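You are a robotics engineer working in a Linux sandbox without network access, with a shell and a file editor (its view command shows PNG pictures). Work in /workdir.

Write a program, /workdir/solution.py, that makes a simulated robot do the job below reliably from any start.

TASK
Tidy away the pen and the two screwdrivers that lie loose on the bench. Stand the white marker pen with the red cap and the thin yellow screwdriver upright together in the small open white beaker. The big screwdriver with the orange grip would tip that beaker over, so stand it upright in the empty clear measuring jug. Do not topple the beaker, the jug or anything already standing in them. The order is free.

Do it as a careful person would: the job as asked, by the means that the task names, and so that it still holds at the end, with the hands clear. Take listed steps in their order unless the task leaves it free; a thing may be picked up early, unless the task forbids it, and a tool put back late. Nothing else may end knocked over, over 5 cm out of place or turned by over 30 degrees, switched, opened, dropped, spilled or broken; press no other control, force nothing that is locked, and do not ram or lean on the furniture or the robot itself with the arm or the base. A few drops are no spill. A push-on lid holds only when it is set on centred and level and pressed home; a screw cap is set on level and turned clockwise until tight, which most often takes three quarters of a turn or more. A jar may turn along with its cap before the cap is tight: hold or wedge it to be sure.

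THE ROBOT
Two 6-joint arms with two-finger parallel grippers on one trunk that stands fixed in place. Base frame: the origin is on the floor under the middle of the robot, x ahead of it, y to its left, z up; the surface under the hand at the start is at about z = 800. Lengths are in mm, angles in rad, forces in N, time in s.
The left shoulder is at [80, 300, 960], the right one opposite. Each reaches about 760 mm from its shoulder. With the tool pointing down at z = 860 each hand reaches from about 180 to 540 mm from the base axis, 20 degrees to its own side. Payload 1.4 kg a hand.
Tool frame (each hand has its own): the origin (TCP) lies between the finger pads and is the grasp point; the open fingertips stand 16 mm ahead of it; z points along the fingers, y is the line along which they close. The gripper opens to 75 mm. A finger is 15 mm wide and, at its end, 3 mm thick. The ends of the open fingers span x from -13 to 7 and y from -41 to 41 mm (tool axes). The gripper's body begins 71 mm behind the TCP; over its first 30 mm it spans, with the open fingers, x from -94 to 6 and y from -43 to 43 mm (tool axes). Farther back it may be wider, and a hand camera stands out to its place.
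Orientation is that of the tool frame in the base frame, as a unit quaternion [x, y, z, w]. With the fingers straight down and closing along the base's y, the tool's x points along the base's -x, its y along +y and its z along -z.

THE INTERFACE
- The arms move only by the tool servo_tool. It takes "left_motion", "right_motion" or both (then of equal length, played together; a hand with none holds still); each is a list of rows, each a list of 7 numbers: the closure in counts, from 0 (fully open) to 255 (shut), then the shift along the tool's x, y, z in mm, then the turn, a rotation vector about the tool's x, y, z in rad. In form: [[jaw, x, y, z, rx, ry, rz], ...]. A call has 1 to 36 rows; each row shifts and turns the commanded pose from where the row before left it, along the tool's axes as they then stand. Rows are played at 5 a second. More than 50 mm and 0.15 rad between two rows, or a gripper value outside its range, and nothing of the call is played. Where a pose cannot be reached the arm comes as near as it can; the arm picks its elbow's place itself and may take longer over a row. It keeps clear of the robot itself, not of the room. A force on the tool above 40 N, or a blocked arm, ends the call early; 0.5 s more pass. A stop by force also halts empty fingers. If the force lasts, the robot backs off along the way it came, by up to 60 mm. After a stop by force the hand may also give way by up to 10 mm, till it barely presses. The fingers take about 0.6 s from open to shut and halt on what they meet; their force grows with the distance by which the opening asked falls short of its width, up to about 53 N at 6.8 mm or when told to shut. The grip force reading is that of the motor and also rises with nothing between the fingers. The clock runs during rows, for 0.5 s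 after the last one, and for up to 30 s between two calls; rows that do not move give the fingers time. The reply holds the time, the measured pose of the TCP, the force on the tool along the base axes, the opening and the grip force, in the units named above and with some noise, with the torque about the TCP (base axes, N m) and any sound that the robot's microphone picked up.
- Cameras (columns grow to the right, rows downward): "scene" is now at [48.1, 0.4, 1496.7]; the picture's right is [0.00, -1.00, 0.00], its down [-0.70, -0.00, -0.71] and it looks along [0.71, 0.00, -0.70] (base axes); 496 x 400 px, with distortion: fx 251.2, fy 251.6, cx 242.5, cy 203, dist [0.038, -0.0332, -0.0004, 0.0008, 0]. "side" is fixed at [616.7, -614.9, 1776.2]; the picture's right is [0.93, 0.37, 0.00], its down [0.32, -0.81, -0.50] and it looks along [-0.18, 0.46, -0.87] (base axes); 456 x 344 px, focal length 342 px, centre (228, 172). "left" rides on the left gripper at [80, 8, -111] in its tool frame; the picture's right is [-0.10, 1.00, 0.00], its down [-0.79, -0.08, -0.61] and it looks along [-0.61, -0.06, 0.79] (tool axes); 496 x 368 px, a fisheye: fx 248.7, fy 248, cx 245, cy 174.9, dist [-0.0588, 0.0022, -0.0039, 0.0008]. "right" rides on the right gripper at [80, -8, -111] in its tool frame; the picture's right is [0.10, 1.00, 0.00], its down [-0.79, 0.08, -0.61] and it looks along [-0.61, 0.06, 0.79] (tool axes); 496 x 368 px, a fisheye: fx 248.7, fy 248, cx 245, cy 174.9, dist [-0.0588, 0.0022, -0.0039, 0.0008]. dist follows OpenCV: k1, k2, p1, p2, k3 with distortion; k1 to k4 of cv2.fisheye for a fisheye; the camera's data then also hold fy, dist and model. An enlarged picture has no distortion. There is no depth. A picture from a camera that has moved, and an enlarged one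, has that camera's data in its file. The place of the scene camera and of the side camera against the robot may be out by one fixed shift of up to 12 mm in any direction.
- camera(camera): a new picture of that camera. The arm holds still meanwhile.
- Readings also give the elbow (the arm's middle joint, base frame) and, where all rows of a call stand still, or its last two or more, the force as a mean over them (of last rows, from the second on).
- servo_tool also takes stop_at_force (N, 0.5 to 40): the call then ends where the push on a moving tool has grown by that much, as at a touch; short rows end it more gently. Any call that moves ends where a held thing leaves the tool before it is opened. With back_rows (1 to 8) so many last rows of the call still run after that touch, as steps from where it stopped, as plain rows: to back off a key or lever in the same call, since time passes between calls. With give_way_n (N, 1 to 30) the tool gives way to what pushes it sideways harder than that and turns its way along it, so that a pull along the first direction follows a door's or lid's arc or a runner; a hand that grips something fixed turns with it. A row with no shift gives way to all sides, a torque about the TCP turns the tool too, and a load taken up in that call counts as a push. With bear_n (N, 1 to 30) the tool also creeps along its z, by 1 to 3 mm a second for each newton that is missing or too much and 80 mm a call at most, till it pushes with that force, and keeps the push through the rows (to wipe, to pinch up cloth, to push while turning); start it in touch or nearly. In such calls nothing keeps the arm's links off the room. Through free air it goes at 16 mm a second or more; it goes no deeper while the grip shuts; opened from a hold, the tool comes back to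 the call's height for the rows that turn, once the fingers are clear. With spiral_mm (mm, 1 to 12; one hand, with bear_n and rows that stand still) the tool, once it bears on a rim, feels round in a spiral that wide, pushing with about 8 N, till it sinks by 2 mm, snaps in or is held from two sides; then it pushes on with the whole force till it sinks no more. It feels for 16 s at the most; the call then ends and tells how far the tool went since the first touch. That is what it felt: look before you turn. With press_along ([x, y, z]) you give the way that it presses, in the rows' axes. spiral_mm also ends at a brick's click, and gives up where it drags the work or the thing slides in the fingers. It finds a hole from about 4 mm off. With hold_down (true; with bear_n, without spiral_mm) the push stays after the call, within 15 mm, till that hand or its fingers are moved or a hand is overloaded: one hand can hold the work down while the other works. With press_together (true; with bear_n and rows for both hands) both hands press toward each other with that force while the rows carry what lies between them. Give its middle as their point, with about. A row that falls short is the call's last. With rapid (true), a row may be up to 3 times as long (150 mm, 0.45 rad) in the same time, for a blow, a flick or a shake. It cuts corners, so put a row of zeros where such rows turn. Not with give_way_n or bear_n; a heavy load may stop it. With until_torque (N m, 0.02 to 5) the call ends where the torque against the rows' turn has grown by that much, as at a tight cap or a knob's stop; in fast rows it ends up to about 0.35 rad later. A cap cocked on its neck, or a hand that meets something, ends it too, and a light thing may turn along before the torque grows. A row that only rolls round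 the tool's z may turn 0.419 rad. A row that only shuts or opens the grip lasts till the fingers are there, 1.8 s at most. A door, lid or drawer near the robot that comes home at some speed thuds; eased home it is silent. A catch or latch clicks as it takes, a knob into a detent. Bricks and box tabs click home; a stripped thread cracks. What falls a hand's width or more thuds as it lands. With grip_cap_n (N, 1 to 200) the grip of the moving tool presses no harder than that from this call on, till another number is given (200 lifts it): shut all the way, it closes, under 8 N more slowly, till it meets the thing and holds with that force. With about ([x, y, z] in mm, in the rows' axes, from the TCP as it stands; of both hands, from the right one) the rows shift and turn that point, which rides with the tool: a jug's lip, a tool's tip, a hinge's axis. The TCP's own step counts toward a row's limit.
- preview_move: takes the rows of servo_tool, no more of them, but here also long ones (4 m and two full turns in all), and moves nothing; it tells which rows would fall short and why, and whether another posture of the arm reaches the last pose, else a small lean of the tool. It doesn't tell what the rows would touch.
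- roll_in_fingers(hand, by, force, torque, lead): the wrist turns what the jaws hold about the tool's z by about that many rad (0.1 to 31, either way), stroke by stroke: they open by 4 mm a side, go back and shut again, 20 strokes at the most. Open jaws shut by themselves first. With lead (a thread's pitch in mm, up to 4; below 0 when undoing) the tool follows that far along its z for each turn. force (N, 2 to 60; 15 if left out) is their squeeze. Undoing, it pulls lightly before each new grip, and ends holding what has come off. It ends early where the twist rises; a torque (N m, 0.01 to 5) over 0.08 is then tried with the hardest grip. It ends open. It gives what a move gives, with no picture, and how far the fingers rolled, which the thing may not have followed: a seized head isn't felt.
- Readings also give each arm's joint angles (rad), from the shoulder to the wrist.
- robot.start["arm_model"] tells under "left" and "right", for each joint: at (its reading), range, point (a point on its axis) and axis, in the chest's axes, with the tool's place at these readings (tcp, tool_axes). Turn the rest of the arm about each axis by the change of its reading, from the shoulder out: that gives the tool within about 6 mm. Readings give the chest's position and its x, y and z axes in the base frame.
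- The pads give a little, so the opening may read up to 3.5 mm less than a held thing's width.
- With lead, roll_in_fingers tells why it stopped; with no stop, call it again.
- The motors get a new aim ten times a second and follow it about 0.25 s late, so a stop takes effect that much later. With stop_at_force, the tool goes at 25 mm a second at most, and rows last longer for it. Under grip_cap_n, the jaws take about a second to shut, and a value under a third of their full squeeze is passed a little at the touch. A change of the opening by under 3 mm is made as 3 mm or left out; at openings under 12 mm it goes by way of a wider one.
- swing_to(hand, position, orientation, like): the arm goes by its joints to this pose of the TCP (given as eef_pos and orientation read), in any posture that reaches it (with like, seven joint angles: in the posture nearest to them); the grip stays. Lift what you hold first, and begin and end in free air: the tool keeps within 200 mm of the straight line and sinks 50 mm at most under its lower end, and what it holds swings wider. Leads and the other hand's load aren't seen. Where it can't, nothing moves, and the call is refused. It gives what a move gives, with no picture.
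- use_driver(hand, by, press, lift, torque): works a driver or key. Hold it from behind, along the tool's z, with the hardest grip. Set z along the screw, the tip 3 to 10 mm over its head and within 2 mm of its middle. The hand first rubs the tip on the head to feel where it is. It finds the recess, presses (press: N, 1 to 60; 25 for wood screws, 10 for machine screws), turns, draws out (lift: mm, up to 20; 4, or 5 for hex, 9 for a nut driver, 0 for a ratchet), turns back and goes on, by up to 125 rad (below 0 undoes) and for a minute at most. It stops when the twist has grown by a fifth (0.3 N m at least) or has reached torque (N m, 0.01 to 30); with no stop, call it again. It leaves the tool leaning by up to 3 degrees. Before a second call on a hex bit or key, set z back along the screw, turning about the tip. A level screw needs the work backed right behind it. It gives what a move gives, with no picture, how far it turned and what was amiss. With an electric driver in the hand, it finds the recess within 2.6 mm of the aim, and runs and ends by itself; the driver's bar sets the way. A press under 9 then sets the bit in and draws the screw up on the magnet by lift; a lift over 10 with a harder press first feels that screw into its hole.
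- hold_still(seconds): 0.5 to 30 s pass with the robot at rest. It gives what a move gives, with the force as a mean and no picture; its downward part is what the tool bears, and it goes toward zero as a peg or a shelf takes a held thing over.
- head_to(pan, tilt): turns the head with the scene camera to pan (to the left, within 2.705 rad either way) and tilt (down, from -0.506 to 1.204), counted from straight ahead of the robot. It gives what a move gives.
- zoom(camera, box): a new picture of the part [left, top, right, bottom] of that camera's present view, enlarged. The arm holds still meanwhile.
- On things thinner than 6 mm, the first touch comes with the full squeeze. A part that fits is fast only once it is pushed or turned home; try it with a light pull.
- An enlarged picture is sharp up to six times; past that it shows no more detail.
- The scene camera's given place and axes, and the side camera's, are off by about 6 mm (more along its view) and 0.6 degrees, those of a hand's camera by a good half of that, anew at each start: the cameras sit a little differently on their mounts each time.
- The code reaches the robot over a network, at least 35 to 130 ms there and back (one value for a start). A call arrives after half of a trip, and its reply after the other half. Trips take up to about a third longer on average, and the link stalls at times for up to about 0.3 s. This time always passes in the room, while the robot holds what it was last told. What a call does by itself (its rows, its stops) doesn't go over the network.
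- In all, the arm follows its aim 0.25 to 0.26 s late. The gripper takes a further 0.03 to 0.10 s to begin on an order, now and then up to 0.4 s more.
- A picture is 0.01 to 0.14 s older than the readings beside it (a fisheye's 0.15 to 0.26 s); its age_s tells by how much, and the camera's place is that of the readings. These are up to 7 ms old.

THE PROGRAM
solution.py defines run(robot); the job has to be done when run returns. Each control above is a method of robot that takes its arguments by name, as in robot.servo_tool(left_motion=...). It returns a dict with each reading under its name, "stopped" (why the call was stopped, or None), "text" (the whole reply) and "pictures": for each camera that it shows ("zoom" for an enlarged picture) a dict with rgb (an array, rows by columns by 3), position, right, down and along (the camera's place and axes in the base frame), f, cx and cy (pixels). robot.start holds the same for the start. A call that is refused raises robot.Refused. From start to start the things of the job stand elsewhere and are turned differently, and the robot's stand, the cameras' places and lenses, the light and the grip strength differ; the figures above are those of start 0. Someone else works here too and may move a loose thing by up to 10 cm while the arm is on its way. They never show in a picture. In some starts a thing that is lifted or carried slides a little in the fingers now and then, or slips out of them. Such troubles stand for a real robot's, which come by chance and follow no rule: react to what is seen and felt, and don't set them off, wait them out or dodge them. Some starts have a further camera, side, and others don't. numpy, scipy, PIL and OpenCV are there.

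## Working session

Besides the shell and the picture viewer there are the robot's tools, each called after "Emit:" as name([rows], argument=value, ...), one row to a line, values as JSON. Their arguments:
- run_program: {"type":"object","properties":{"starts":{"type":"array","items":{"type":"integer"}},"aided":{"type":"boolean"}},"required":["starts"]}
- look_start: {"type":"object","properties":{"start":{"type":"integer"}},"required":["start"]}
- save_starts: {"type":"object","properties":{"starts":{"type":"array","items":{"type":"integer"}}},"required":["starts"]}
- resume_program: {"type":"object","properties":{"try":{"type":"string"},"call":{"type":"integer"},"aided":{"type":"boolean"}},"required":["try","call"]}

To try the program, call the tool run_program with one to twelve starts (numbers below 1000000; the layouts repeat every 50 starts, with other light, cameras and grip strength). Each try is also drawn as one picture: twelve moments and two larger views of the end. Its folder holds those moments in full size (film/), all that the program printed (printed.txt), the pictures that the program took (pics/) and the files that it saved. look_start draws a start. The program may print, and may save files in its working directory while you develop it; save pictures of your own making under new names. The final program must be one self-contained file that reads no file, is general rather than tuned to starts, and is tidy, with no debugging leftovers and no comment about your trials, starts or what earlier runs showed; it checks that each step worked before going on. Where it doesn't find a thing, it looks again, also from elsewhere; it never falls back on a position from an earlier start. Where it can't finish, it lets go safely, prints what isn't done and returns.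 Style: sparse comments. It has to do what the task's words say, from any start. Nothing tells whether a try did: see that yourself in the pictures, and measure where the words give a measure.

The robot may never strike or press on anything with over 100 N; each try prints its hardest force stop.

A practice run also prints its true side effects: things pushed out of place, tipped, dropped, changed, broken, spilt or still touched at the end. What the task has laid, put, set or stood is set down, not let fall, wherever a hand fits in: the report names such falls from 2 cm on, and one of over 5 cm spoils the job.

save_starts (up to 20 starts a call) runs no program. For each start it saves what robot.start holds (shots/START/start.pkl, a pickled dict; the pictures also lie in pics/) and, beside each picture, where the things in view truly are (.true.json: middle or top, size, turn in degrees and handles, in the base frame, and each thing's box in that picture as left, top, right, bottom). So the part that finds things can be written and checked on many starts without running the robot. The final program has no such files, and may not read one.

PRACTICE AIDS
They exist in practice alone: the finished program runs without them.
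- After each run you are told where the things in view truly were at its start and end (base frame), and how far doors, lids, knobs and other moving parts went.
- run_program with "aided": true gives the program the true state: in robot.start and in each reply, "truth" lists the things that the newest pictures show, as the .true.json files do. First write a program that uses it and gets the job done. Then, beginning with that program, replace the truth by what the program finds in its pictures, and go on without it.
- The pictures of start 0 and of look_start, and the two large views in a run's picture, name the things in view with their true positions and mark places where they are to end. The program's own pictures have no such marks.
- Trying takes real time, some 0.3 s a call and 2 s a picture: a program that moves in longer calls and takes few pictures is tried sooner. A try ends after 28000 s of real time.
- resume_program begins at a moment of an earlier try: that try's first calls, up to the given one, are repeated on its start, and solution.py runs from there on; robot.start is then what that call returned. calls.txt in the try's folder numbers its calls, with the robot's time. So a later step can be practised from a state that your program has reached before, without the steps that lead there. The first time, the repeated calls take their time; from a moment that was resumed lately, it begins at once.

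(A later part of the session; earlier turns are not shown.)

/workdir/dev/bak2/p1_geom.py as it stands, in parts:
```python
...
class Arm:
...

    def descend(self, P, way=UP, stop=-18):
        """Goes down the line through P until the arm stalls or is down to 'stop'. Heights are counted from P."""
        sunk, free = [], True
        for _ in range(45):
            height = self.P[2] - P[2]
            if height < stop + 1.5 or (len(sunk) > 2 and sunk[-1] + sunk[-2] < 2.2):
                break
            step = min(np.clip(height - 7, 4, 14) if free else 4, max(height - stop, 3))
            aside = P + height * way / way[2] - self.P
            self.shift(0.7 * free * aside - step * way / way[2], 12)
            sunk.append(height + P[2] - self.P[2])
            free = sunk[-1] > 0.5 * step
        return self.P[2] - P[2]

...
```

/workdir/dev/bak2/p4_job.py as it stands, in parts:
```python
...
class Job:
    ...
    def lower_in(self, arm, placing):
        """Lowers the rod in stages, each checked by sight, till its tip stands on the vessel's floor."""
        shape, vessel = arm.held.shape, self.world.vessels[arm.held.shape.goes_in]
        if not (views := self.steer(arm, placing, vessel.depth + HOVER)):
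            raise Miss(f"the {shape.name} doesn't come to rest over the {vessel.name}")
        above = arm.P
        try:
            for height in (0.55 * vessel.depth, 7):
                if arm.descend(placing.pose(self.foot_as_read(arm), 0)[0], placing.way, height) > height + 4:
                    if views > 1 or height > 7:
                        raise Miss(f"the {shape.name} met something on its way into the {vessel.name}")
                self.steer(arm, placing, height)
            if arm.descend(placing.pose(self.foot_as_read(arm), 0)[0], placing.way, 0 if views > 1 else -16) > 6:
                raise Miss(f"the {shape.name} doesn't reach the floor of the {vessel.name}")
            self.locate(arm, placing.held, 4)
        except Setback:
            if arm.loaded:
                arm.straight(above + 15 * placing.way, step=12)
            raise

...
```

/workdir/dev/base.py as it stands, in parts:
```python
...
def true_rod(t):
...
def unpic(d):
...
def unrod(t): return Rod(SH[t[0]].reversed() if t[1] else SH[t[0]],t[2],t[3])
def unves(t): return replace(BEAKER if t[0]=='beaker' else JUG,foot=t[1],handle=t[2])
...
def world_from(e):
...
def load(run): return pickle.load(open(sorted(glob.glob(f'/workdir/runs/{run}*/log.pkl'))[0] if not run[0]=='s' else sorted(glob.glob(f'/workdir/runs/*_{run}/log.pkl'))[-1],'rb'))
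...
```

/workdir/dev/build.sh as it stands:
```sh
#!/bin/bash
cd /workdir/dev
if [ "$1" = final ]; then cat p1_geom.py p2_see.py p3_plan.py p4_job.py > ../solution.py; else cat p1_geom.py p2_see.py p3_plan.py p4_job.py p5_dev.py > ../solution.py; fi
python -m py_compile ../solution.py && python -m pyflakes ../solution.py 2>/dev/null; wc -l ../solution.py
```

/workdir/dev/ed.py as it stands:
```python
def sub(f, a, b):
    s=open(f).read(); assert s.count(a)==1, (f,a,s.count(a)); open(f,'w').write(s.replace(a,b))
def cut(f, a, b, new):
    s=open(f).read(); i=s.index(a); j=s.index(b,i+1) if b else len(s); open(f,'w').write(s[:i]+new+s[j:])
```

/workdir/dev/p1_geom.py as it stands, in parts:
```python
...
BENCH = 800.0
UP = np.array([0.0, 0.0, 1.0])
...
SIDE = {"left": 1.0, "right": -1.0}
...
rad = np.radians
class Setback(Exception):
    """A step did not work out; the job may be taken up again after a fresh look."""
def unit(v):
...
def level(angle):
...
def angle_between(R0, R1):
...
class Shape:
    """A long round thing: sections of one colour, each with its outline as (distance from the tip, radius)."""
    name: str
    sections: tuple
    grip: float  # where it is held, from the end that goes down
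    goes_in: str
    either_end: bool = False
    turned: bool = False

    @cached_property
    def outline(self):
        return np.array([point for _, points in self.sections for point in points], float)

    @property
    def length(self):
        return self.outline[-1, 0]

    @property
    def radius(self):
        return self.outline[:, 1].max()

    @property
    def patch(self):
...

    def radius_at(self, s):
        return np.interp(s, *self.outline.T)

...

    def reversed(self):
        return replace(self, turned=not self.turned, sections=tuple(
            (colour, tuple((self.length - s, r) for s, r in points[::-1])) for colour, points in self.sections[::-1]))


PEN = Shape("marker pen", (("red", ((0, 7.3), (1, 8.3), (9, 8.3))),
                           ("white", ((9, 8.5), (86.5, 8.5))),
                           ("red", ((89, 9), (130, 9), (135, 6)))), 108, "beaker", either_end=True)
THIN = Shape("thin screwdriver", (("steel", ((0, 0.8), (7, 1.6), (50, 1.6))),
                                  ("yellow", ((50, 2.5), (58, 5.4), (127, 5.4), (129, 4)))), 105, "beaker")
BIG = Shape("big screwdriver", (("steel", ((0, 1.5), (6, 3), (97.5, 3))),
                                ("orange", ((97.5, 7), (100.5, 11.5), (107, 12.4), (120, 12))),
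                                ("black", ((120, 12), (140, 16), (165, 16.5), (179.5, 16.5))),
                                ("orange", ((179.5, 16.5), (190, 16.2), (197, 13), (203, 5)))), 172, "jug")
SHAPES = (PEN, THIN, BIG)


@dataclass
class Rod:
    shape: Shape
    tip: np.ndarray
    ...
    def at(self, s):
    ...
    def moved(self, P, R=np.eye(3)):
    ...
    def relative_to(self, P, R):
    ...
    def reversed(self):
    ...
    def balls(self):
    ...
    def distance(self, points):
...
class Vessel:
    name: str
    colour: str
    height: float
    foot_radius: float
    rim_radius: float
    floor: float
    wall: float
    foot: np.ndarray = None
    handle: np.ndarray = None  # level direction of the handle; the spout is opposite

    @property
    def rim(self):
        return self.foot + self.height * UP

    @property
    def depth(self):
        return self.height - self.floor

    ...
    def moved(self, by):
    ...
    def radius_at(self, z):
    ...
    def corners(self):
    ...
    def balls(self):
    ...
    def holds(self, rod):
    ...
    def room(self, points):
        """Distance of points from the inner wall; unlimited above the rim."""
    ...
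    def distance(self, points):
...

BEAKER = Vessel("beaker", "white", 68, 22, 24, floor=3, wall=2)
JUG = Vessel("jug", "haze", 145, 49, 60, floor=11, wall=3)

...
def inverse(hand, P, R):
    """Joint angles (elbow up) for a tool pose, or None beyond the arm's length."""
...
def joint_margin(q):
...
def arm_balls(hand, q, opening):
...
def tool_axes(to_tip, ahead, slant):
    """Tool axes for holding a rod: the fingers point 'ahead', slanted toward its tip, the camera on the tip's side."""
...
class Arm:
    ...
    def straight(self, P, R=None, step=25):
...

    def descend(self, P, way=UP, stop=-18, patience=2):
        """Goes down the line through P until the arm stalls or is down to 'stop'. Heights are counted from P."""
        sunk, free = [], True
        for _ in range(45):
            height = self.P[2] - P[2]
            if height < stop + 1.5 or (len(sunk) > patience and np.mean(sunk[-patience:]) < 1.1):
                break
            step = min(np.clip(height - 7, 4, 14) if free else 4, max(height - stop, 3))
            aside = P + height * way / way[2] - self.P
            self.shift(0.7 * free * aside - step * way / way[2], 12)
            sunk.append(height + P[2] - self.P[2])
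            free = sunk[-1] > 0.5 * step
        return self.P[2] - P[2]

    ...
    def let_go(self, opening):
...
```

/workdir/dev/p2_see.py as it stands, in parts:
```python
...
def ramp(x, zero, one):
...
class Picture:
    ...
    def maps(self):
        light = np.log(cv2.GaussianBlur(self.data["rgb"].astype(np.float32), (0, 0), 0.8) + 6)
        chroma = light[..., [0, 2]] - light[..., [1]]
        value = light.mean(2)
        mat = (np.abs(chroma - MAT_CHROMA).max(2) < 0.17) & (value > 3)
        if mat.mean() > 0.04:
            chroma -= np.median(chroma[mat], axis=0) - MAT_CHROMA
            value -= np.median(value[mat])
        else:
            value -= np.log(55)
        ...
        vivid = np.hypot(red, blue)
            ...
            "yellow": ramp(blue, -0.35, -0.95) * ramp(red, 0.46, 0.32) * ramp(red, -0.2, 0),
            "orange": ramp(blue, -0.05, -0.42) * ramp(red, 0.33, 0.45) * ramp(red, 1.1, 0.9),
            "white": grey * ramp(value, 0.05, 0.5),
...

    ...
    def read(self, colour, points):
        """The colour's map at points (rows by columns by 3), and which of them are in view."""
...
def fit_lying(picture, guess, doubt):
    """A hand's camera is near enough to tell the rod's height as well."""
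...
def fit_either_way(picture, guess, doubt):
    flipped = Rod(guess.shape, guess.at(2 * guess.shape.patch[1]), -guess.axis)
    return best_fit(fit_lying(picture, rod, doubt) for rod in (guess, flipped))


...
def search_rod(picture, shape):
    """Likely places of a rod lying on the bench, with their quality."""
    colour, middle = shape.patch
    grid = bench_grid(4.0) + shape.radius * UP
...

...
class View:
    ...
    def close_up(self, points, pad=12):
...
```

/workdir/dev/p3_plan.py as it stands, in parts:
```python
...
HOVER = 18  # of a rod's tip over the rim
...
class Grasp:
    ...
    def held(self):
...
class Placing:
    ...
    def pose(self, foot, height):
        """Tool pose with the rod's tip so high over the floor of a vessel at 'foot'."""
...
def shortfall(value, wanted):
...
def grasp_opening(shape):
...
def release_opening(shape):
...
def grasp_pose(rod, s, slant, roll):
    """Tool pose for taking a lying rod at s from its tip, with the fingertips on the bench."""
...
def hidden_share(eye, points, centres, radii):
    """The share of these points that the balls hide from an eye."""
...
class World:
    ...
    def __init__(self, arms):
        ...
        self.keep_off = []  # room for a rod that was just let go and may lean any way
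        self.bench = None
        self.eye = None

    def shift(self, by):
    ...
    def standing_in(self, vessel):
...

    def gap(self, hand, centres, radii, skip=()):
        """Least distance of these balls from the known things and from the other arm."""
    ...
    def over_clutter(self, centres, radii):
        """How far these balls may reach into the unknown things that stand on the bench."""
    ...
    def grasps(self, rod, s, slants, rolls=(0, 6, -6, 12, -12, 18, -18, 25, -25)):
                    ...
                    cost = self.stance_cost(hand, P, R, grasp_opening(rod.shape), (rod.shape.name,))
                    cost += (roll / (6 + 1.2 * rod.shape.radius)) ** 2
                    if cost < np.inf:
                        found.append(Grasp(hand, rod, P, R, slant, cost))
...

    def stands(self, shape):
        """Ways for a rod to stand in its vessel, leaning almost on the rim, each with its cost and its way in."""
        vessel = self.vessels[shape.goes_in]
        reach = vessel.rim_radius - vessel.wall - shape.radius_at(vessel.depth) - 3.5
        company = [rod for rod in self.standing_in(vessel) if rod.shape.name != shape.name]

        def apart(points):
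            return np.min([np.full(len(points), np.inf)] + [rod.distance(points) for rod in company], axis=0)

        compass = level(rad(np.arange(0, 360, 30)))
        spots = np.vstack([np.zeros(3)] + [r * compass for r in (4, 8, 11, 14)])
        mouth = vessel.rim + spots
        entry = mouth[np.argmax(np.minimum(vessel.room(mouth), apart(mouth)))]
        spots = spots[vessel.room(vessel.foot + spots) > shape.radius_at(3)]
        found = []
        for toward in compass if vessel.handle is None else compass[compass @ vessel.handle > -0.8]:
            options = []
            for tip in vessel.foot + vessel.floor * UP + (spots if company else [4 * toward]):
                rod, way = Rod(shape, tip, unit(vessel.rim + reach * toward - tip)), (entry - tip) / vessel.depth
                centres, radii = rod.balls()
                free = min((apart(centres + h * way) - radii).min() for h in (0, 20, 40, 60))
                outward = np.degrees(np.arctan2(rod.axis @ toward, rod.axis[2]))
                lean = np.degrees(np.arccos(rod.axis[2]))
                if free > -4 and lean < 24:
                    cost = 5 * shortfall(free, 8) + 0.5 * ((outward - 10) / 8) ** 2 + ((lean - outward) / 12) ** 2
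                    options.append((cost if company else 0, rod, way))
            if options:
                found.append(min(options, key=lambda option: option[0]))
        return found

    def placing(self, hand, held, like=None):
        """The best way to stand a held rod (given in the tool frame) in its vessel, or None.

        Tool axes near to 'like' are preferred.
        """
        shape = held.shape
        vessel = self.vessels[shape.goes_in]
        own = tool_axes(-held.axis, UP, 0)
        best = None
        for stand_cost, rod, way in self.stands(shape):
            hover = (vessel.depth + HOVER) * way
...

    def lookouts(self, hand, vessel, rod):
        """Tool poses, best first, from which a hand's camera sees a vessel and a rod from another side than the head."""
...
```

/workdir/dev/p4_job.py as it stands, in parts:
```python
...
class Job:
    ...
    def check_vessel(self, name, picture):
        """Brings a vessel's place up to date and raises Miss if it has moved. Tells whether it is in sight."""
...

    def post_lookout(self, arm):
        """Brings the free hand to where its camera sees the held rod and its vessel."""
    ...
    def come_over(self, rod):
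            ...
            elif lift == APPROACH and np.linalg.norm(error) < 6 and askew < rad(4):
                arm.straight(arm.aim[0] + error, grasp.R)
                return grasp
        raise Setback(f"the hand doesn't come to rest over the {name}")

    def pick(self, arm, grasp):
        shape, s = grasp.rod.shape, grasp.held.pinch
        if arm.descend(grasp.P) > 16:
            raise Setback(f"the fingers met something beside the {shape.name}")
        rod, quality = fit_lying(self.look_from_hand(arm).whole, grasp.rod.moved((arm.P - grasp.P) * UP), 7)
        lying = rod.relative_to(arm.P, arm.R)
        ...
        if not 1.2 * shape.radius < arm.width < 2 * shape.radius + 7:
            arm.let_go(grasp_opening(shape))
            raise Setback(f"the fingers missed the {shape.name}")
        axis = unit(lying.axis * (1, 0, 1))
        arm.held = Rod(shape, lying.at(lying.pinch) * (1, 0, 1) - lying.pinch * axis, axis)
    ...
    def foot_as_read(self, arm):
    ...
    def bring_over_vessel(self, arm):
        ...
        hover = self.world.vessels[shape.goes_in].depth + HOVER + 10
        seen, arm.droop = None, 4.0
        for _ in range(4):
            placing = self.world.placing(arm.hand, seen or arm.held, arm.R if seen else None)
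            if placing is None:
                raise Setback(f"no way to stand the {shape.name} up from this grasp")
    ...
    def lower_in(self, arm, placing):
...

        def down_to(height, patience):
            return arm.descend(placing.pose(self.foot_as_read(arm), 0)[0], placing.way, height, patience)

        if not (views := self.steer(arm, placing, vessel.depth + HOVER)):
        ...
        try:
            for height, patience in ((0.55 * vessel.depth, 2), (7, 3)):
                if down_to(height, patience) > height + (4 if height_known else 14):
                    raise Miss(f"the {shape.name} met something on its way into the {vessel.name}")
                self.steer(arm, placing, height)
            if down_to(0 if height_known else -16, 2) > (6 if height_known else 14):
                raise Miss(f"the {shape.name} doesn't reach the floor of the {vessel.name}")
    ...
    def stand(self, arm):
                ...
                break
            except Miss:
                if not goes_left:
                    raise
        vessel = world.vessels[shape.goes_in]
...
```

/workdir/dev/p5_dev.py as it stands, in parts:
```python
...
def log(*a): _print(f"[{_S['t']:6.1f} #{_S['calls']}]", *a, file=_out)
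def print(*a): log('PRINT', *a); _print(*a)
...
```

```bash
cd /workdir/dev; cat > t23.py <<'E'
exec(open('/workdir/dev/base.py').read())
import os
from multiprocessing import Pool
def one(d):
    L=pickle.load(open(d+'/log.pkl','rb')); e=[e for e in L if e['tag']=='map'][0]
    t=true_rod(e['truth']['cross screwdriver'])
    f=sorted([f for p in e['pics'] for f in search_rod(unpic(p),BIG)],key=lambda f:-f[1])
    good=[q for r,q in f if np.linalg.norm(r.at(150)-t.at(150))<45]; bad=[q for r,q in f if np.linalg.norm(r.at(150)-t.at(150))>=45]
    out='%-12s search %.2f false %.2f |'%(d.split('/')[-1],max(good,default=0),max(bad,default=0))
    for tag in ('find_lying','come_over','pick'):
        es=[e for e in L if e['tag']==tag and e['fit'][0]==BIG.name and e['q']>.5]
        if es:
            e=es[0]; r,q=fit_lying(unpic(e['pic']),unrod(e['fit']),6); out+=' %s %.2f->%.2f %s'%(tag[:4],e['q'],q,r.at(150)-unrod(e['fit']).at(150))
    return out
ds={}
for d in sorted(glob.glob('/workdir/runs/01[6-9]_*')):
    if os.path.exists(d+'/log.pkl'): ds[d.split('_')[-1]]=d
with Pool(2) as p: print('\n'.join(p.map(one,list(ds.values()))))
E
python - <<'E'
from ed import *
sub('p2_see.py','''ramp(blue, -0.05, -0.42) * ramp(red, 0.33, 0.45) * ramp(red, 1.1, 0.9),''','''ramp(blue, -0.02, -0.28) * ramp(red, 0.2, 0.32) * ramp(blue + red, -0.4, -0.2),''')
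sub('p1_geom.py','''    grip: float  # where it is held, from the end that goes down
''','''    landmark: tuple  # the colour that is easiest to find, and how far from the tip its middle lies
    grip: float  # where it is held, from the end that goes down
''')
cut('p1_geom.py','''    @property
    def patch(self):''','''    def radius_at(self, s):''','')
cut('p1_geom.py','''    def reversed(self):
        return replace(self, turned''','SHAPES = ','''    def reversed(self):
        sections = tuple((colour, tuple((self.length - s, r) for s, r in points[::-1]))
                         for colour, points in self.sections[::-1])
        return replace(self, sections=sections, landmark=(self.landmark[0], self.length - self.landmark[1]),
                       turned=not self.turned)


PEN = Shape("marker pen", (("red", ((0, 7.3), (1, 8.3), (9, 8.3))),
                           ("white", ((9, 8.5), (86.5, 8.5))),
                           ("red", ((89, 9), (130, 9), (135, 6)))),
            landmark=("red", 112), grip=108, goes_in="beaker", either_end=True)
THIN = Shape("thin screwdriver", (("steel", ((0, 0.8), (7, 1.6), (50, 1.6))),
                                  ("yellow", ((50, 2.5), (58, 5.4), (127, 5.4), (129, 4)))),
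             landmark=("yellow", 90), grip=105, goes_in="beaker")
BIG = Shape("big screwdriver", (("steel", ((0, 1.5), (6, 3), (97.5, 3))),
                                ("orange", ((97.5, 7), (100.5, 11.5), (107, 12.4), (120, 12))),
                                ("black", ((120, 12), (140, 16), (165, 16.5), (179.5, 16.5))),
                                ("orange", ((179.5, 16.5), (190, 16.2), (197, 13), (203, 5)))),
            landmark=("orange", 109), grip=172, goes_in="jug")
''')
sub('p2_see.py','guess.shape.patch[1]','guess.shape.landmark[1]')
sub('p2_see.py','colour, middle = shape.patch','colour, middle = shape.landmark')
E
OMP_NUM_THREADS=1 python t23.py
```

```text
016_start1   search 0.74 false 0.28 | find 0.89->0.87 [0.1 0.2 0. ] come 0.71->0.84 [ 4.6  0.7 -6.9] pick 0.56->0.77 [ 5.   1.3 -9.4]
016_start4   search 0.77 false 0.26 | find 0.75->0.82 [ 2.3 -0.9  0. ] come 0.78->0.87 [-0.5  0.4  1.8] pick 0.78->0.86 [-0.5  0.5  1.6]
016_start5   search 0.83 false 0.28 | find 0.90->0.91 [ 0.1 -0.   0. ] come 0.77->0.84 [ 1.2 -0.4 -1.7] pick 0.70->0.81 [ 0.8 -0.2 -1.6]
016_start6   search 0.81 false 0.23 | find 0.76->0.90 [ 0.2 -0.5  0. ] come 0.73->0.83 [-0.2  0.  -0.3] pick 0.82->0.90 [-0.2  0.5 -0.5]
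017_start7   search 0.83 false 0.30 | find 0.79->0.93 [ 0.4 -0.1  0. ] come 0.77->0.85 [ 2.7  1.2 -3.6] pick 0.67->0.82 [ 2.7  0.5 -3.3]
016_start8   search 0.77 false 0.32 | find 0.90->0.92 [ 0. -0.  0.] come 0.80->0.88 [ 1.5 -1.3 -2.3] pick 0.66->0.85 [ 3.2 -2.6 -4.7]
017_start10  search 0.80 false 0.23 | find 0.89->0.92 [ 0.3 -0.2  0. ] come 0.52->0.84 [  7.2  -6.3 -13.6]
018_start11  search 0.82 false 0.23 | find 0.85->0.90 [0.4 0.1 0. ] come 0.73->0.76 [ 0.5  0.3 -0.6] pick 0.69->0.78 [-0.5 -0.3  0.6]
017_start12  search 0.75 false 0.29 | find 0.73->0.83 [-0.2 -0.8  0. ] come 0.72->0.87 [ 0.5  0.7 -4.5] pick 0.77->0.90 [ 0.2  0.1 -2.8]
018_start14  search 0.81 false 0.27 | find 0.82->0.89 [ 0.2 -1.1  0. ] come 0.72->0.82 [-0.1  0.1  0.1] pick 0.75->0.83 [-0.2  0.2  0.5]
017_start15  search 0.74 false 0.23 | find 0.79->0.85 [ 0.7 -0.1  0. ] come 0.64->0.87 [-6.4  1.2  9.6] pick 0.69->0.84 [-1.8  0.2  2.2]
018_start16  search 0.74 false 0.24 | find 0.69->0.81 [-0.   0.3  0. ] come 0.74->0.85 [-0.2  0.1  1.5] pick 0.77->0.85 [-0.7  0.1  1.8]
018_start9   search 0.76 false 0.29 | find 0.81->0.85 [ 0.6 -0.7  0. ] come 0.78->0.89 [-0.6  0.5  1.5] pick 0.75->0.82 [-0.2 -0.3 -0.2]
019_start17  search 0.69 false 0.28 | find 0.64->0.72 [-0.4 -1.5  0. ] come 0.68->0.77 [-0.5 -0.9  2.3] pick 0.77->0.87 [-0.2  0.2  1.1]
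019_start18  search 0.69 false 0.24 | find 0.64->0.79 [-0.7  0.2  0. ] come 0.69->0.80 [ 0.  0. -0.] pick 0.72->0.83 [ 0.  -0.1  0.6]
019_start19  search 0.75 false 0.32 | find 0.92->0.91 [ 0.2 -0.2  0. ] come 0.82->0.85 [ 0.1 -0.2 -0.3] pick 0.74->0.82 [-0.8  1.2  1.1]
019_start20  search 0.80 false 0.21 | find 0.80->0.88 [ 0.4 -1.   0. ] come 0.73->0.81 [ 0.2  0.2 -0.1] pick 0.76->0.84 [-0.3  0.7 -1. ]
019_start22  search 0.78 false 0.26 | find 0.78->0.90 [-0.1 -0.1  0. ] come 0.74->0.83 [-0.3 -0.4  0.7] pick 0.69->0.73 [-0.3 -1.3  1.9]
019_start23  search 0.76 false 0.34 | find 0.77->0.86 [ 1.1 -0.8  0. ] come 0.77->0.87 [-1.7  1.3  2.3] pick 0.54->0.65 [ 1.  -0.7 -0.3]
019_start24  search 0.80 false 0.32 | find 0.78->0.83 [ 1.1 -0.6  0. ] come 0.63->0.77 [ 0.1  0.3 -1.5] pick 0.68->0.79 [0.1 0.2 0.7]
019_start25  search 0.78 false 0.26 | find 0.91->0.92 [0.3 0.3 0. ] come 0.78->0.79 [ 0.8 -0.1 -0.6] pick 0.66->0.72 [-0.1  0.6 -1.1]
019_start26  search 0.78 false 0.34 | find 0.82->0.88 [ 0.4 -0.8  0. ] come 0.74->0.84 [-0.1  0.1  0.1] pick 0.76->0.84 [ 0.1 -0.1  0.3]
019_start27  search 0.72 false 0.30 | find 0.88->0.91 [ 0.1 -0.4  0. ] come 0.74->0.83 [ 0.3  0.1 -1.1] pick 0.77->0.84 [-0.2 -0.1  0.2]
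019_start28  search 0.78 false 0.31 | find 0.78->0.85 [1.5 0.4 0. ] come 0.74->0.83 [-0.2 -0.1  0.6] pick 0.76->0.86 [ 0.3  0.2 -0.7]
019_start29  search 0.80 false 0.28 | find 0.84->0.87 [ 0.4 -0.3  0. ] come 0.74->0.85 [-0.1  0.3 -0.2] pick 0.76->0.84 [ 0.3  0.3 -1.1]
```

```bash
cd /workdir/dev; python - <<'E'
from ed import *
sub('p1_geom.py','def descend(self, P, way=UP, stop=-18, patience=2):','def descend(self, P, way=UP, stop=-18):')
sub('p1_geom.py','''            height = self.P[2] - P[2]
            if height''','''            height, patience = self.P[2] - P[2], 2 if self.P[2] - self.aim[0][2] > 10 else 4
            if height''')
sub('p4_job.py','''        def down_to(height, patience):
            return arm.descend(placing.pose(self.foot_as_read(arm), 0)[0], placing.way, height, patience)
''','''        def down_to(height):
            return arm.descend(placing.pose(self.foot_as_read(arm), 0)[0], placing.way, height)
''')
sub('p4_job.py','''            for height, patience in ((0.55 * vessel.depth, 2), (7, 3)):
                if down_to(height, patience) >''','''            for height in (0.55 * vessel.depth, 7):
                if down_to(height) >''')
sub('p4_job.py','down_to(0 if height_known else -16, 2)','down_to(0 if height_known else -16)')
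# planner
sub('p3_plan.py','''        self.bench = None
        self.eye = None
''','''        self.failed = []  # (rod's name, hand, tool axes) of what didn't work out
        self.bench = None
        self.eye = None
''')
sub('p3_plan.py','''    def gap(self, hand''','''    def wariness(self, shape, hand, R):
        """Cost of doing much the same again as what has failed."""
        return sum(2 * np.exp(-(angle_between(R, axes) / 0.25) ** 2)
                   for *who, axes in self.failed if who == [shape.name, hand])

    def gap(self, hand''')
sub('p3_plan.py','''cost += (roll / (6 + 1.2 * rod.shape.radius)) ** 2
''','''cost += (roll / (6 + 1.2 * rod.shape.radius)) ** 2 + self.wariness(rod.shape, hand, R)
''')
cut('p3_plan.py','    def stands(self, shape):','    def lookouts(','''    def stands(self, shape):
        """Ways for a rod to stand in its vessel, leaning almost on the rim, each with its cost and its way in."""
        vessel = self.vessels[shape.goes_in]
        reach = 0.85 * vessel.rim_radius - vessel.wall - shape.radius_at(vessel.depth)
        mates = [rod for rod in self.rods.values() if rod.shape.goes_in == vessel.name and rod.shape.name != shape.name]
        company = [rod for rod in mates if vessel.holds(rod)]
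        out_of_the_way = [level(-np.sign(rod.tip[1]) * rad(60)) for rod in mates if not vessel.holds(rod)]

        def apart(points):
            return np.min([np.full(len(points), np.inf)] + [rod.distance(points) for rod in company], axis=0)

        compass = level(rad(np.arange(0, 360, 30)))
        spots = np.vstack([np.zeros(3)] + [r * compass for r in (4, 8, 11, 14)])
        mouth = vessel.rim + spots
        entry = mouth[np.argmax(np.minimum(vessel.room(mouth), apart(mouth)))]
        spots = spots[vessel.room(vessel.foot + spots) > shape.radius_at(3)]
        found = []
        for toward in compass if vessel.handle is None else compass[compass @ vessel.handle > -0.8]:
            options = []
            for tip in vessel.foot + vessel.floor * UP + (spots if company else [4 * toward]):
                rod, way = Rod(shape, tip, unit(vessel.rim + reach * toward - tip)), (entry - tip) / vessel.depth
                centres, radii = rod.balls()
                free = min((apart(centres + h * way) - radii).min() for h in (0, 20, 40, 60))
                outward = np.degrees(np.arctan2(rod.axis @ toward, rod.axis[2]))
                lean = np.degrees(np.arccos(rod.axis[2]))
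                if not company:
                    options.append((sum(2 * (1 - toward @ away) for away in out_of_the_way), rod, way))
                elif free > -4 and lean < 24:
                    cost = 5 * shortfall(free, 8) + 0.5 * ((outward - 10) / 8) ** 2 + ((lean - outward) / 12) ** 2
                    options.append((cost, rod, way))
            if options:
                found.append(min(options, key=lambda option: option[0]))
        return sorted(found, key=lambda option: option[0])

    def placing(self, hand, held, like=None):
        """The best way to stand a held rod (given in the tool frame) in its vessel, or None.

        Tool axes near to 'like' are preferred.
        """
        shape = held.shape
        vessel = self.vessels[shape.goes_in]
        own = tool_axes(-held.axis, UP, 0)
        best = None
        for stand_cost, rod, way in self.stands(shape):
            hover = (vessel.depth + HOVER) * way
            for heading in rad(np.arange(-120, 121, 12)):
                R = tool_axes(-rod.axis, level(heading), 0) @ own.T
                P = rod.tip - R @ held.tip
                low, high = inverse(hand, P, R), inverse(hand, P + hover + 12 * UP, R)
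                margin = min(joint_margin(low), joint_margin(high))
                if margin < 0.1:
                    continue
                cost = stand_cost + 2 * shortfall(margin, 0.4) + 1.2 * (1 - unit(rod.axis[:2]) @ level(heading)[:2])
                cost += self.wariness(shape, hand, R) + (0 if like is None else 1.5 * angle_between(like, R))
                if best and cost > best.cost:
                    continue
                centres, radii = arm_balls(hand, low, release_opening(shape))
                shut = arm_balls(hand, low, 2 * shape.radius)[0]
                swept = [shut + h * way for h in (0, 20, 45)] + [centres + h * UP for h in (0, 25)]
                gap = self.gap(hand, np.vstack(swept), np.tile(radii, len(swept)), (shape.name,))
                floor = (centres[:, 2] - radii).min() - BENCH
                if gap < 4 or floor < 8:
                    continue
                hidden = max(hidden_share(self.eye, points, centres + hover, radii)
                             for points in (rod.at(np.linspace(0, shape.grip - 25, 8)) + hover, vessel.corners()))
                cost += (5 * shortfall(gap, 18) + 2 * shortfall(floor, 35) + self.over_clutter(centres, radii) / 15
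                         + 2 * hidden + 6 * hidden ** 2)
                if not best or cost < best.cost:
                    best = Placing(held, rod.moved(-vessel.foot), way, R, cost)
        return best

''')
# job
sub('p4_job.py','''    def post_lookout(self, arm):''','''    def check_vessels(self, arm):
        """Raises Miss if a vessel that this arm doesn't hide has moved."""
        for name, vessel in list(self.world.vessels.items()):
            if hidden_share(self.world.eye, vessel.corners(), *arm.balls()) < 0.2:
                self.check_vessel(name, self.scene.close_up(vessel.corners(), 20))

    def post_lookout(self, arm):''')
sub('p4_job.py','''                arm.straight(arm.aim[0] + error, grasp.R)
                return grasp''','''                arm.straight(arm.aim[0] + error, grasp.R)
                self.check_vessels(arm)
                return grasp''')
sub('p4_job.py','''        if arm.descend(grasp.P) > 16:
            raise Setback''','''        if arm.descend(grasp.P) > 16:
            self.world.failed.append((shape.name, arm.hand, grasp.R))
            raise Setback''')
sub('p4_job.py','''            arm.let_go(grasp_opening(shape))
            raise Setback(f"the fingers missed''','''            arm.let_go(grasp_opening(shape))
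            self.world.failed.append((shape.name, arm.hand, grasp.R))
            raise Setback(f"the fingers missed''')
sub('p4_job.py','''        seen, arm.droop = None, 4.0
        for _ in range(4):''','''        seen, arm.droop = None, 4.0
        with suppress(Miss):
            self.check_vessels(arm)
        for _ in range(4):''')
sub('p4_job.py','''            except Miss:
                if not goes_left:''','''            except Miss:
                world.failed.append((shape.name, arm.hand, arm.R))
                if not goes_left:''')
E
cat > t24.py <<'E'
exec(open('/workdir/dev/base.py').read())
# plan for the thin after the pen stands
for run in sys.argv[1:]:
    L=load(run); maps=[e for e in L if e['tag']=='map']
    for e in maps:
        w=world_from(e); b=w.vessels.get('beaker')
        if b is not None and any(r.shape.name==PEN.name for r in w.standing_in(b)) and THIN.name in w.rods and not b.holds(w.rods[THIN.name]):
            pen=w.rods[PEN.name]; out=f'{run} beaker {b.foot[:2]} pen tip {(pen.tip-b.foot)[:2]} dir {np.degrees(np.arctan2(pen.axis[1],pen.axis[0])):.0f} lean {np.degrees(np.arccos(pen.axis[2])):.0f}'
            t0=time.time()
            for hand in SIDE:
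                th=w.rods[THIN.name]; p=w.placing(hand,th.relative_to(*grasp_pose(th,THIN.grip,rad(19),0)))
                if p:
                    P,R=p.pose(b.foot,0); q=inverse(hand,P,R); g=[w.gap(hand,*arm_balls(hand,q,o),(THIN.name,)) for o in (11,32)]
                    c,r=p.rod.moved(b.foot).balls()
                    out+=f' | {hand[0]} {p.cost:.1f} hd {np.degrees(np.arctan2(R[1,2],R[0,2])):.0f} dir {np.degrees(np.arctan2(p.rod.axis[1],p.rod.axis[0])):.0f} gap {min(g):.0f} free {(pen.distance(c)-r).min():.0f}'
                else: out+=f' | {hand[0]} none'
            print(out,'%.1fs'%(time.time()-t0)); break
E
python t24.py $(cd ../runs; ls -d 018_* 019_*)
```

```text
018_start11 beaker [651.4  31.6] pen tip [-1.  -2.2] dir 5 lean 4 | l 8.2 hd -61 dir 62 gap 5 free 2 | r 10.2 hd 38 dir -98 gap 8 free 0 0.7s
018_start14 beaker [571.3  22.1] pen tip [ 4.7 -0.4] dir 177 lean 16 | l none | r none 0.9s
018_start16 beaker [557.4 125.1] pen tip [0.6 1.8] dir -32 lean 11 | l 2.9 hd -40 dir 56 gap 17 free 5 | r 7.7 hd 57 dir 86 gap 4 free 5 0.7s
018_start9 beaker [583.6  61.4] pen tip [-0.6 -5.2] dir -1 lean 1 | l 6.4 hd -70 dir 160 gap 9 free 3 | r none 0.7s
019_start17 beaker [472.3  65. ] pen tip [-3.2 -4.4] dir -52 lean 10 | l 2.3 hd -88 dir -4 gap 13 free 8 | r 10.7 hd -20 dir -133 gap 15 free 6 0.8s
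019_start18 beaker [373.6  70.9] pen tip [-1.8 -5.7] dir 8 lean 2 | l 6.2 hd -94 dir 142 gap 7 free 4 | r 16.5 hd -12 dir 172 gap 4 free 4 0.9s
019_start19 beaker [476.5  59.2] pen tip [ 0.9 -6.9] dir 31 lean 3 | l 6.1 hd -85 dir 57 gap 6 free 4 | r 13.0 hd -23 dir -177 gap 9 free 5 0.8s
019_start20 beaker [488.9 142.4] pen tip [ 3.3 -1.7] dir 35 lean 1 | l 7.8 hd -37 dir 92 gap 5 free 3 | r 14.2 hd 13 dir -128 gap 8 free 3 0.7s
019_start22 beaker [524.1  66.9] pen tip [ 2.9 -3. ] dir -4 lean 3 | l 5.4 hd -61 dir 62 gap 7 free 5 | r 12.3 hd 2 dir -128 gap 10 free 4 0.7s
019_start23 beaker [412.7  80.2] pen tip [ 3.5 -2.9] dir 7 lean 4 | l 4.5 hd -62 dir 68 gap 10 free 5 | r 7.6 hd 61 dir -98 gap 6 free 5 0.7s
019_start24 beaker [443.8  41. ] pen tip [0.9 4.4] dir 9 lean 4 | l 10.3 hd -38 dir 98 gap 6 free 2 | r 7.3 hd 109 dir -38 gap 6 free 4 0.7s
019_start25 beaker [651.6  84.5] pen tip [-3.4 -3.1] dir 4 lean 7 | l 7.5 hd -48 dir 120 gap 6 free 3 | r 13.4 hd -11 dir -158 gap 13 free 3 0.7s
019_start26 beaker [593.5  58.7] pen tip [ 2.7 -7.5] dir -64 lean 1 | l 3.5 hd -75 dir 38 gap 9 free 7 | r 11.8 hd -22 dir -158 gap 10 free 6 0.7s
019_start27 beaker [640.3 -11.3] pen tip [ 1.  -4.4] dir -6 lean 4 | l 5.5 hd -48 dir 120 gap 9 free 6 | r none 0.6s
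019_start28 beaker [546.2 126.1] pen tip [ 6.6 -0.6] dir -155 lean 2 | l 6.8 hd -37 dir 117 gap 7 free 4 | r 14.1 hd 1 dir -147 gap 6 free 4 0.7s
019_start29 beaker [496.5 165.1] pen tip [-6.1 -7.3] dir 16 lean 5 | l 6.3 hd -72 dir 123 gap 8 free 4 | r 16.4 hd 0 dir -177 gap 5 free 2 0.7s
```

```bash
cd /workdir/dev; cat > t25.py <<'E'
exec(open('/workdir/dev/base.py').read())
ws=[]
for run in ('018_start11','019_start18','019_start24','019_start22','019_start29'):
    L=load(run); w=world_from([e for e in L if e['tag']=='map'][0]); ws.append(w)
for t,upright in ((4,0),(1,0),(-2,0),(-5,0),(-9,0),(1,1),(5,1),(10,1)):
  for d in (-60,-90,-20):
    out=f'tip {t:3} upright {upright} dir {d}'
    for w in ws:
        b=w.vessels['beaker']; tw=level(rad(d)); tip=b.foot+3*UP+t*tw
        pen=w.rods[PEN.name]=Rod(PEN,tip,UP if upright else unit(b.rim+13.3*tw-tip))
        th=w.rods[THIN.name]; p=w.placing('left',th.relative_to(*grasp_pose(th,THIN.grip,rad(19),0)))
        if p:
            P,R=p.pose(b.foot,0); q=inverse('left',P,R); g=[w.gap('left',*arm_balls('left',q,o),(THIN.name,)) for o in (11,32)]
            c,r=p.rod.moved(b.foot).balls()
            out+=f' | {p.cost:4.1f} g {min(g):2.0f} f {(pen.distance(c)-r).min():.0f} ln {np.degrees(np.arccos(p.rod.axis[2])):2.0f}'
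        else: out+=' | none'
    print(out)
E
python t25.py; for s in 17 18 19 20 22 23 25 26 27 28 29; do python - $s <<'E'
exec(open('/workdir/dev/base.py').read())
L=load('019_start'+sys.argv[1]); loc=[i for i,e in enumerate(L) if e['tag']=='locate' and e['fit'][0]==PEN.name][-1]
e=L[loc]; r=unrod(e['fit']); v=unves(e['vessels']['beaker']); T=[e for e in L[loc:] if e['tag']=='map'][0]['truth']
print(sys.argv[1],'release tip',r.tip-v.foot,'lean %.1f'%np.degrees(np.arccos(r.axis[2])),'centre off',(r.at(67)-v.foot)[:2],'-> end',np.array(T['marker pen']['centre'])-T['concentrate beaker']['centre'],T['marker pen']['tilt'])
E
done
```

```text
tip   4 upright 0 dir -60 |  2.2 g 10 f 8 ln 12 |  2.2 g 14 f 8 ln 12 |  2.2 g 14 f 8 ln 12 |  2.2 g 14 f 8 ln 12 |  2.2 g 14 f 8 ln 12
tip   4 upright 0 dir -90 |  2.5 g 10 f 7 ln 12 |  2.3 g 16 f 8 ln 12 |  2.3 g 16 f 8 ln 12 |  2.4 g 12 f 8 ln 12 |  2.5 g 13 f 7 ln 12
tip   4 upright 0 dir -20 |  2.4 g 11 f 7 ln 16 |  2.7 g 13 f 7 ln 16 |  2.5 g 18 f 6 ln 16 |  2.4 g 13 f 7 ln 16 |  2.2 g 15 f 6 ln 16
tip   1 upright 0 dir -60 |  2.4 g 12 f 5 ln 12 |  2.6 g 16 f 5 ln 12 |  2.6 g 16 f 5 ln 12 |  2.6 g 16 f 5 ln 12 |  2.6 g 16 f 5 ln 12
tip   1 upright 0 dir -90 |  3.4 g 18 f 6 ln  6 |  2.6 g 14 f 5 ln 12 |  2.6 g 14 f 5 ln 12 |  2.7 g 14 f 5 ln 12 |  2.7 g 16 f 6 ln  6
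tip   1 upright 0 dir -20 |  2.7 g 17 f 5 ln 12 |  3.2 g 11 f 5 ln 12 |  3.2 g 17 f 5 ln 12 |  2.7 g 17 f 5 ln 12 |  2.6 g 14 f 5 ln 12
tip  -2 upright 0 dir -60 |  3.5 g 15 f 4 ln  1 |  3.8 g 14 f 4 ln  1 |  3.6 g 16 f 4 ln  1 |  3.3 g 15 f 4 ln  1 |  3.6 g 16 f 4 ln  1
tip  -2 upright 0 dir -90 |  3.1 g 15 f 4 ln  1 |  3.7 g 16 f 4 ln  1 |  3.7 g 15 f 4 ln  1 |  3.2 g 16 f 4 ln  1 |  3.1 g 15 f 4 ln  1
tip  -2 upright 0 dir -20 |  4.1 g 12 f 3 ln  6 |  4.6 g 12 f 3 ln  6 |  4.6 g 12 f 3 ln  6 |  4.1 g 12 f 3 ln  6 |  4.1 g 12 f 3 ln  6
tip  -5 upright 0 dir -60 |  4.6 g 17 f 3 ln  1 |  4.8 g 16 f 3 ln  1 |  4.7 g 17 f 3 ln  1 |  4.4 g 17 f 3 ln  1 |  4.7 g 15 f 3 ln  1
tip  -5 upright 0 dir -90 |  4.2 g 16 f 3 ln  1 |  4.8 g 17 f 3 ln  1 |  4.7 g 16 f 3 ln  1 |  4.3 g 17 f 3 ln  1 |  4.2 g 16 f 3 ln  1
tip  -5 upright 0 dir -20 |  4.5 g 14 f 3 ln  1 |  5.4 g 11 f 3 ln  1 |  5.4 g 11 f 3 ln  1 |  4.9 g 11 f 3 ln  1 |  4.5 g 14 f 3 ln  1
tip  -9 upright 0 dir -60 |  6.3 g 19 f 2 ln  1 |  6.4 g 18 f 2 ln  1 |  6.4 g 18 f 2 ln  1 |  6.1 g 19 f 2 ln  1 |  6.3 g 17 f 2 ln  1
tip  -9 upright 0 dir -90 |  5.8 g 18 f 2 ln  1 |  6.5 g 20 f 2 ln  1 |  6.4 g 18 f 2 ln  1 |  6.0 g 20 f 2 ln  1 |  5.8 g 18 f 2 ln  1
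tip  -9 upright 0 dir -20 |  5.6 g 16 f 3 ln  1 |  6.4 g 12 f 3 ln  1 |  6.4 g 12 f 3 ln  1 |  5.9 g 12 f 3 ln  1 |  5.6 g 16 f 3 ln  1
tip   1 upright 1 dir -60 | 21.3 g  5 f -2 ln 15 | 22.3 g  5 f -2 ln 15 | 22.1 g  5 f -2 ln 15 | none | 21.3 g  5 f -2 ln 15
tip   1 upright 1 dir -90 | 21.2 g  7 f -2 ln 15 | 21.3 g  5 f -2 ln 15 | 21.2 g  7 f -2 ln 15 | 21.2 g  7 f -2 ln 15 | 21.2 g  7 f -2 ln 15
tip   1 upright 1 dir -20 | none | none | none | none | none
tip   5 upright 1 dir -60 |  6.6 g  7 f 4 ln  4 |  7.3 g  7 f 4 ln  4 |  7.4 g  6 f 3 ln  6 |  7.1 g  6 f 3 ln  6 |  7.1 g  7 f 4 ln  4
tip   5 upright 1 dir -90 |  7.0 g  8 f 3 ln 15 |  7.5 g  6 f 4 ln  4 |  7.5 g  6 f 4 ln  4 |  7.6 g  6 f 4 ln  4 |  7.4 g  7 f 3 ln  6
tip   5 upright 1 dir -20 |  7.1 g  6 f 3 ln  6 |  8.1 g  6 f 3 ln  6 |  7.9 g  6 f 3 ln  6 |  7.4 g  6 f 3 ln  6 |  7.1 g  6 f 3 ln  6
tip  10 upright 1 dir -60 |  3.5 g 11 f 8 ln  6 |  3.6 g 12 f 8 ln 10 |  3.4 g 10 f 8 ln 10 |  3.4 g 10 f 8 ln 10 |  3.6 g  8 f 8 ln 10
tip  10 upright 1 dir -90 |  3.8 g 13 f 8 ln 10 |  3.8 g 10 f 8 ln 10 |  3.8 g 10 f 8 ln 10 |  3.8 g 13 f 8 ln 10 |  3.8 g 13 f 8 ln 10
tip  10 upright 1 dir -20 |  3.5 g 11 f 7 ln 10 |  4.4 g 11 f 7 ln 10 |  3.6 g 11 f 7 ln 10 |  3.6 g 11 f 7 ln 10 |  3.5 g 11 f 7 ln 10
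17 release tip [-1.5 -3.5  3.1] lean 6.0 centre off [ 2.9 -9. ] -> end [  4. -12.  38.] 81
18 release tip [ 3.1 -4.5  4.6] lean 4.7 centre off [ 4.8 -9.7] -> end [ 4. -3. 37.] 90
19 release tip [ 1.4 -4.5  4.8] lean 5.1 centre off [  0.6 -10.5] -> end [ 4. -3. 37.] 90
20 release tip [ 2.6 -2.5  4.2] lean 5.5 centre off [ 8.2 -5.5] -> end [ 4.  0. 37.] 90
22 release tip [ 2.7 -3.4  2.7] lean 4.9 centre off [ 5.2 -8.5] -> end [ 6. -3. 37.] 90
23 release tip [ 4.7 -2.9  5.3] lean 3.7 centre off [ 8.4 -5.2] -> end [ 8. -1. 37.] 90
25 release tip [ 4.1 -4.2  4.8] lean 4.7 centre off [ 5.6 -9.5] -> end [ 7. -1. 37.] 90
26 release tip [ 8.  -6.7  4.4] lean 4.0 centre off [ 10.6 -10.6] -> end [ 0. -7. 37.] 90
27 release tip [-0.3 -4.   5.3] lean 5.0 centre off [-0.9 -9.8] -> end [ 4. -4. 37.] 90
28 release tip [ 2.9 -3.   5.6] lean 5.0 centre off [ 8.  -5.8] -> end [ 3. -2. 37.] 90
29 release tip [ 1.6 -3.6  4.6] lean 5.1 centre off [ 3.5 -9.2] -> end [ 7. -2. 37.] 90
```

```bash
cd /workdir/dev; python - <<'E'
from ed import *
sub('p1_geom.py','''    wall: float
''','''    wall: float
    leeway: float  # left between a rod and the rim when the rod is let go
    lean: float  # of the first rod when it is let go, in degrees: enough to make it settle on that side
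''')
sub('p1_geom.py','floor=3, wall=2)','floor=3, wall=2, leeway=2.8, lean=9.5)')
sub('p1_geom.py','floor=11, wall=3)','floor=11, wall=3, leeway=10, lean=11.5)')
sub('p3_plan.py','reach = 0.85 * vessel.rim_radius - vessel.wall - shape.radius_at(vessel.depth)','reach = vessel.rim_radius - vessel.wall - vessel.leeway - shape.radius_at(vessel.depth)')
sub('p3_plan.py','''            options = []
            for tip in vessel.foot + vessel.floor * UP + (spots if company else [4 * toward]):
''','''            options, own_spot = [], (reach - vessel.depth * np.tan(rad(vessel.lean))) * toward
            for tip in vessel.foot + vessel.floor * UP + (spots if company else [own_spot]):
''')
E
./build.sh
```

```text
1636 ../solution.py
```

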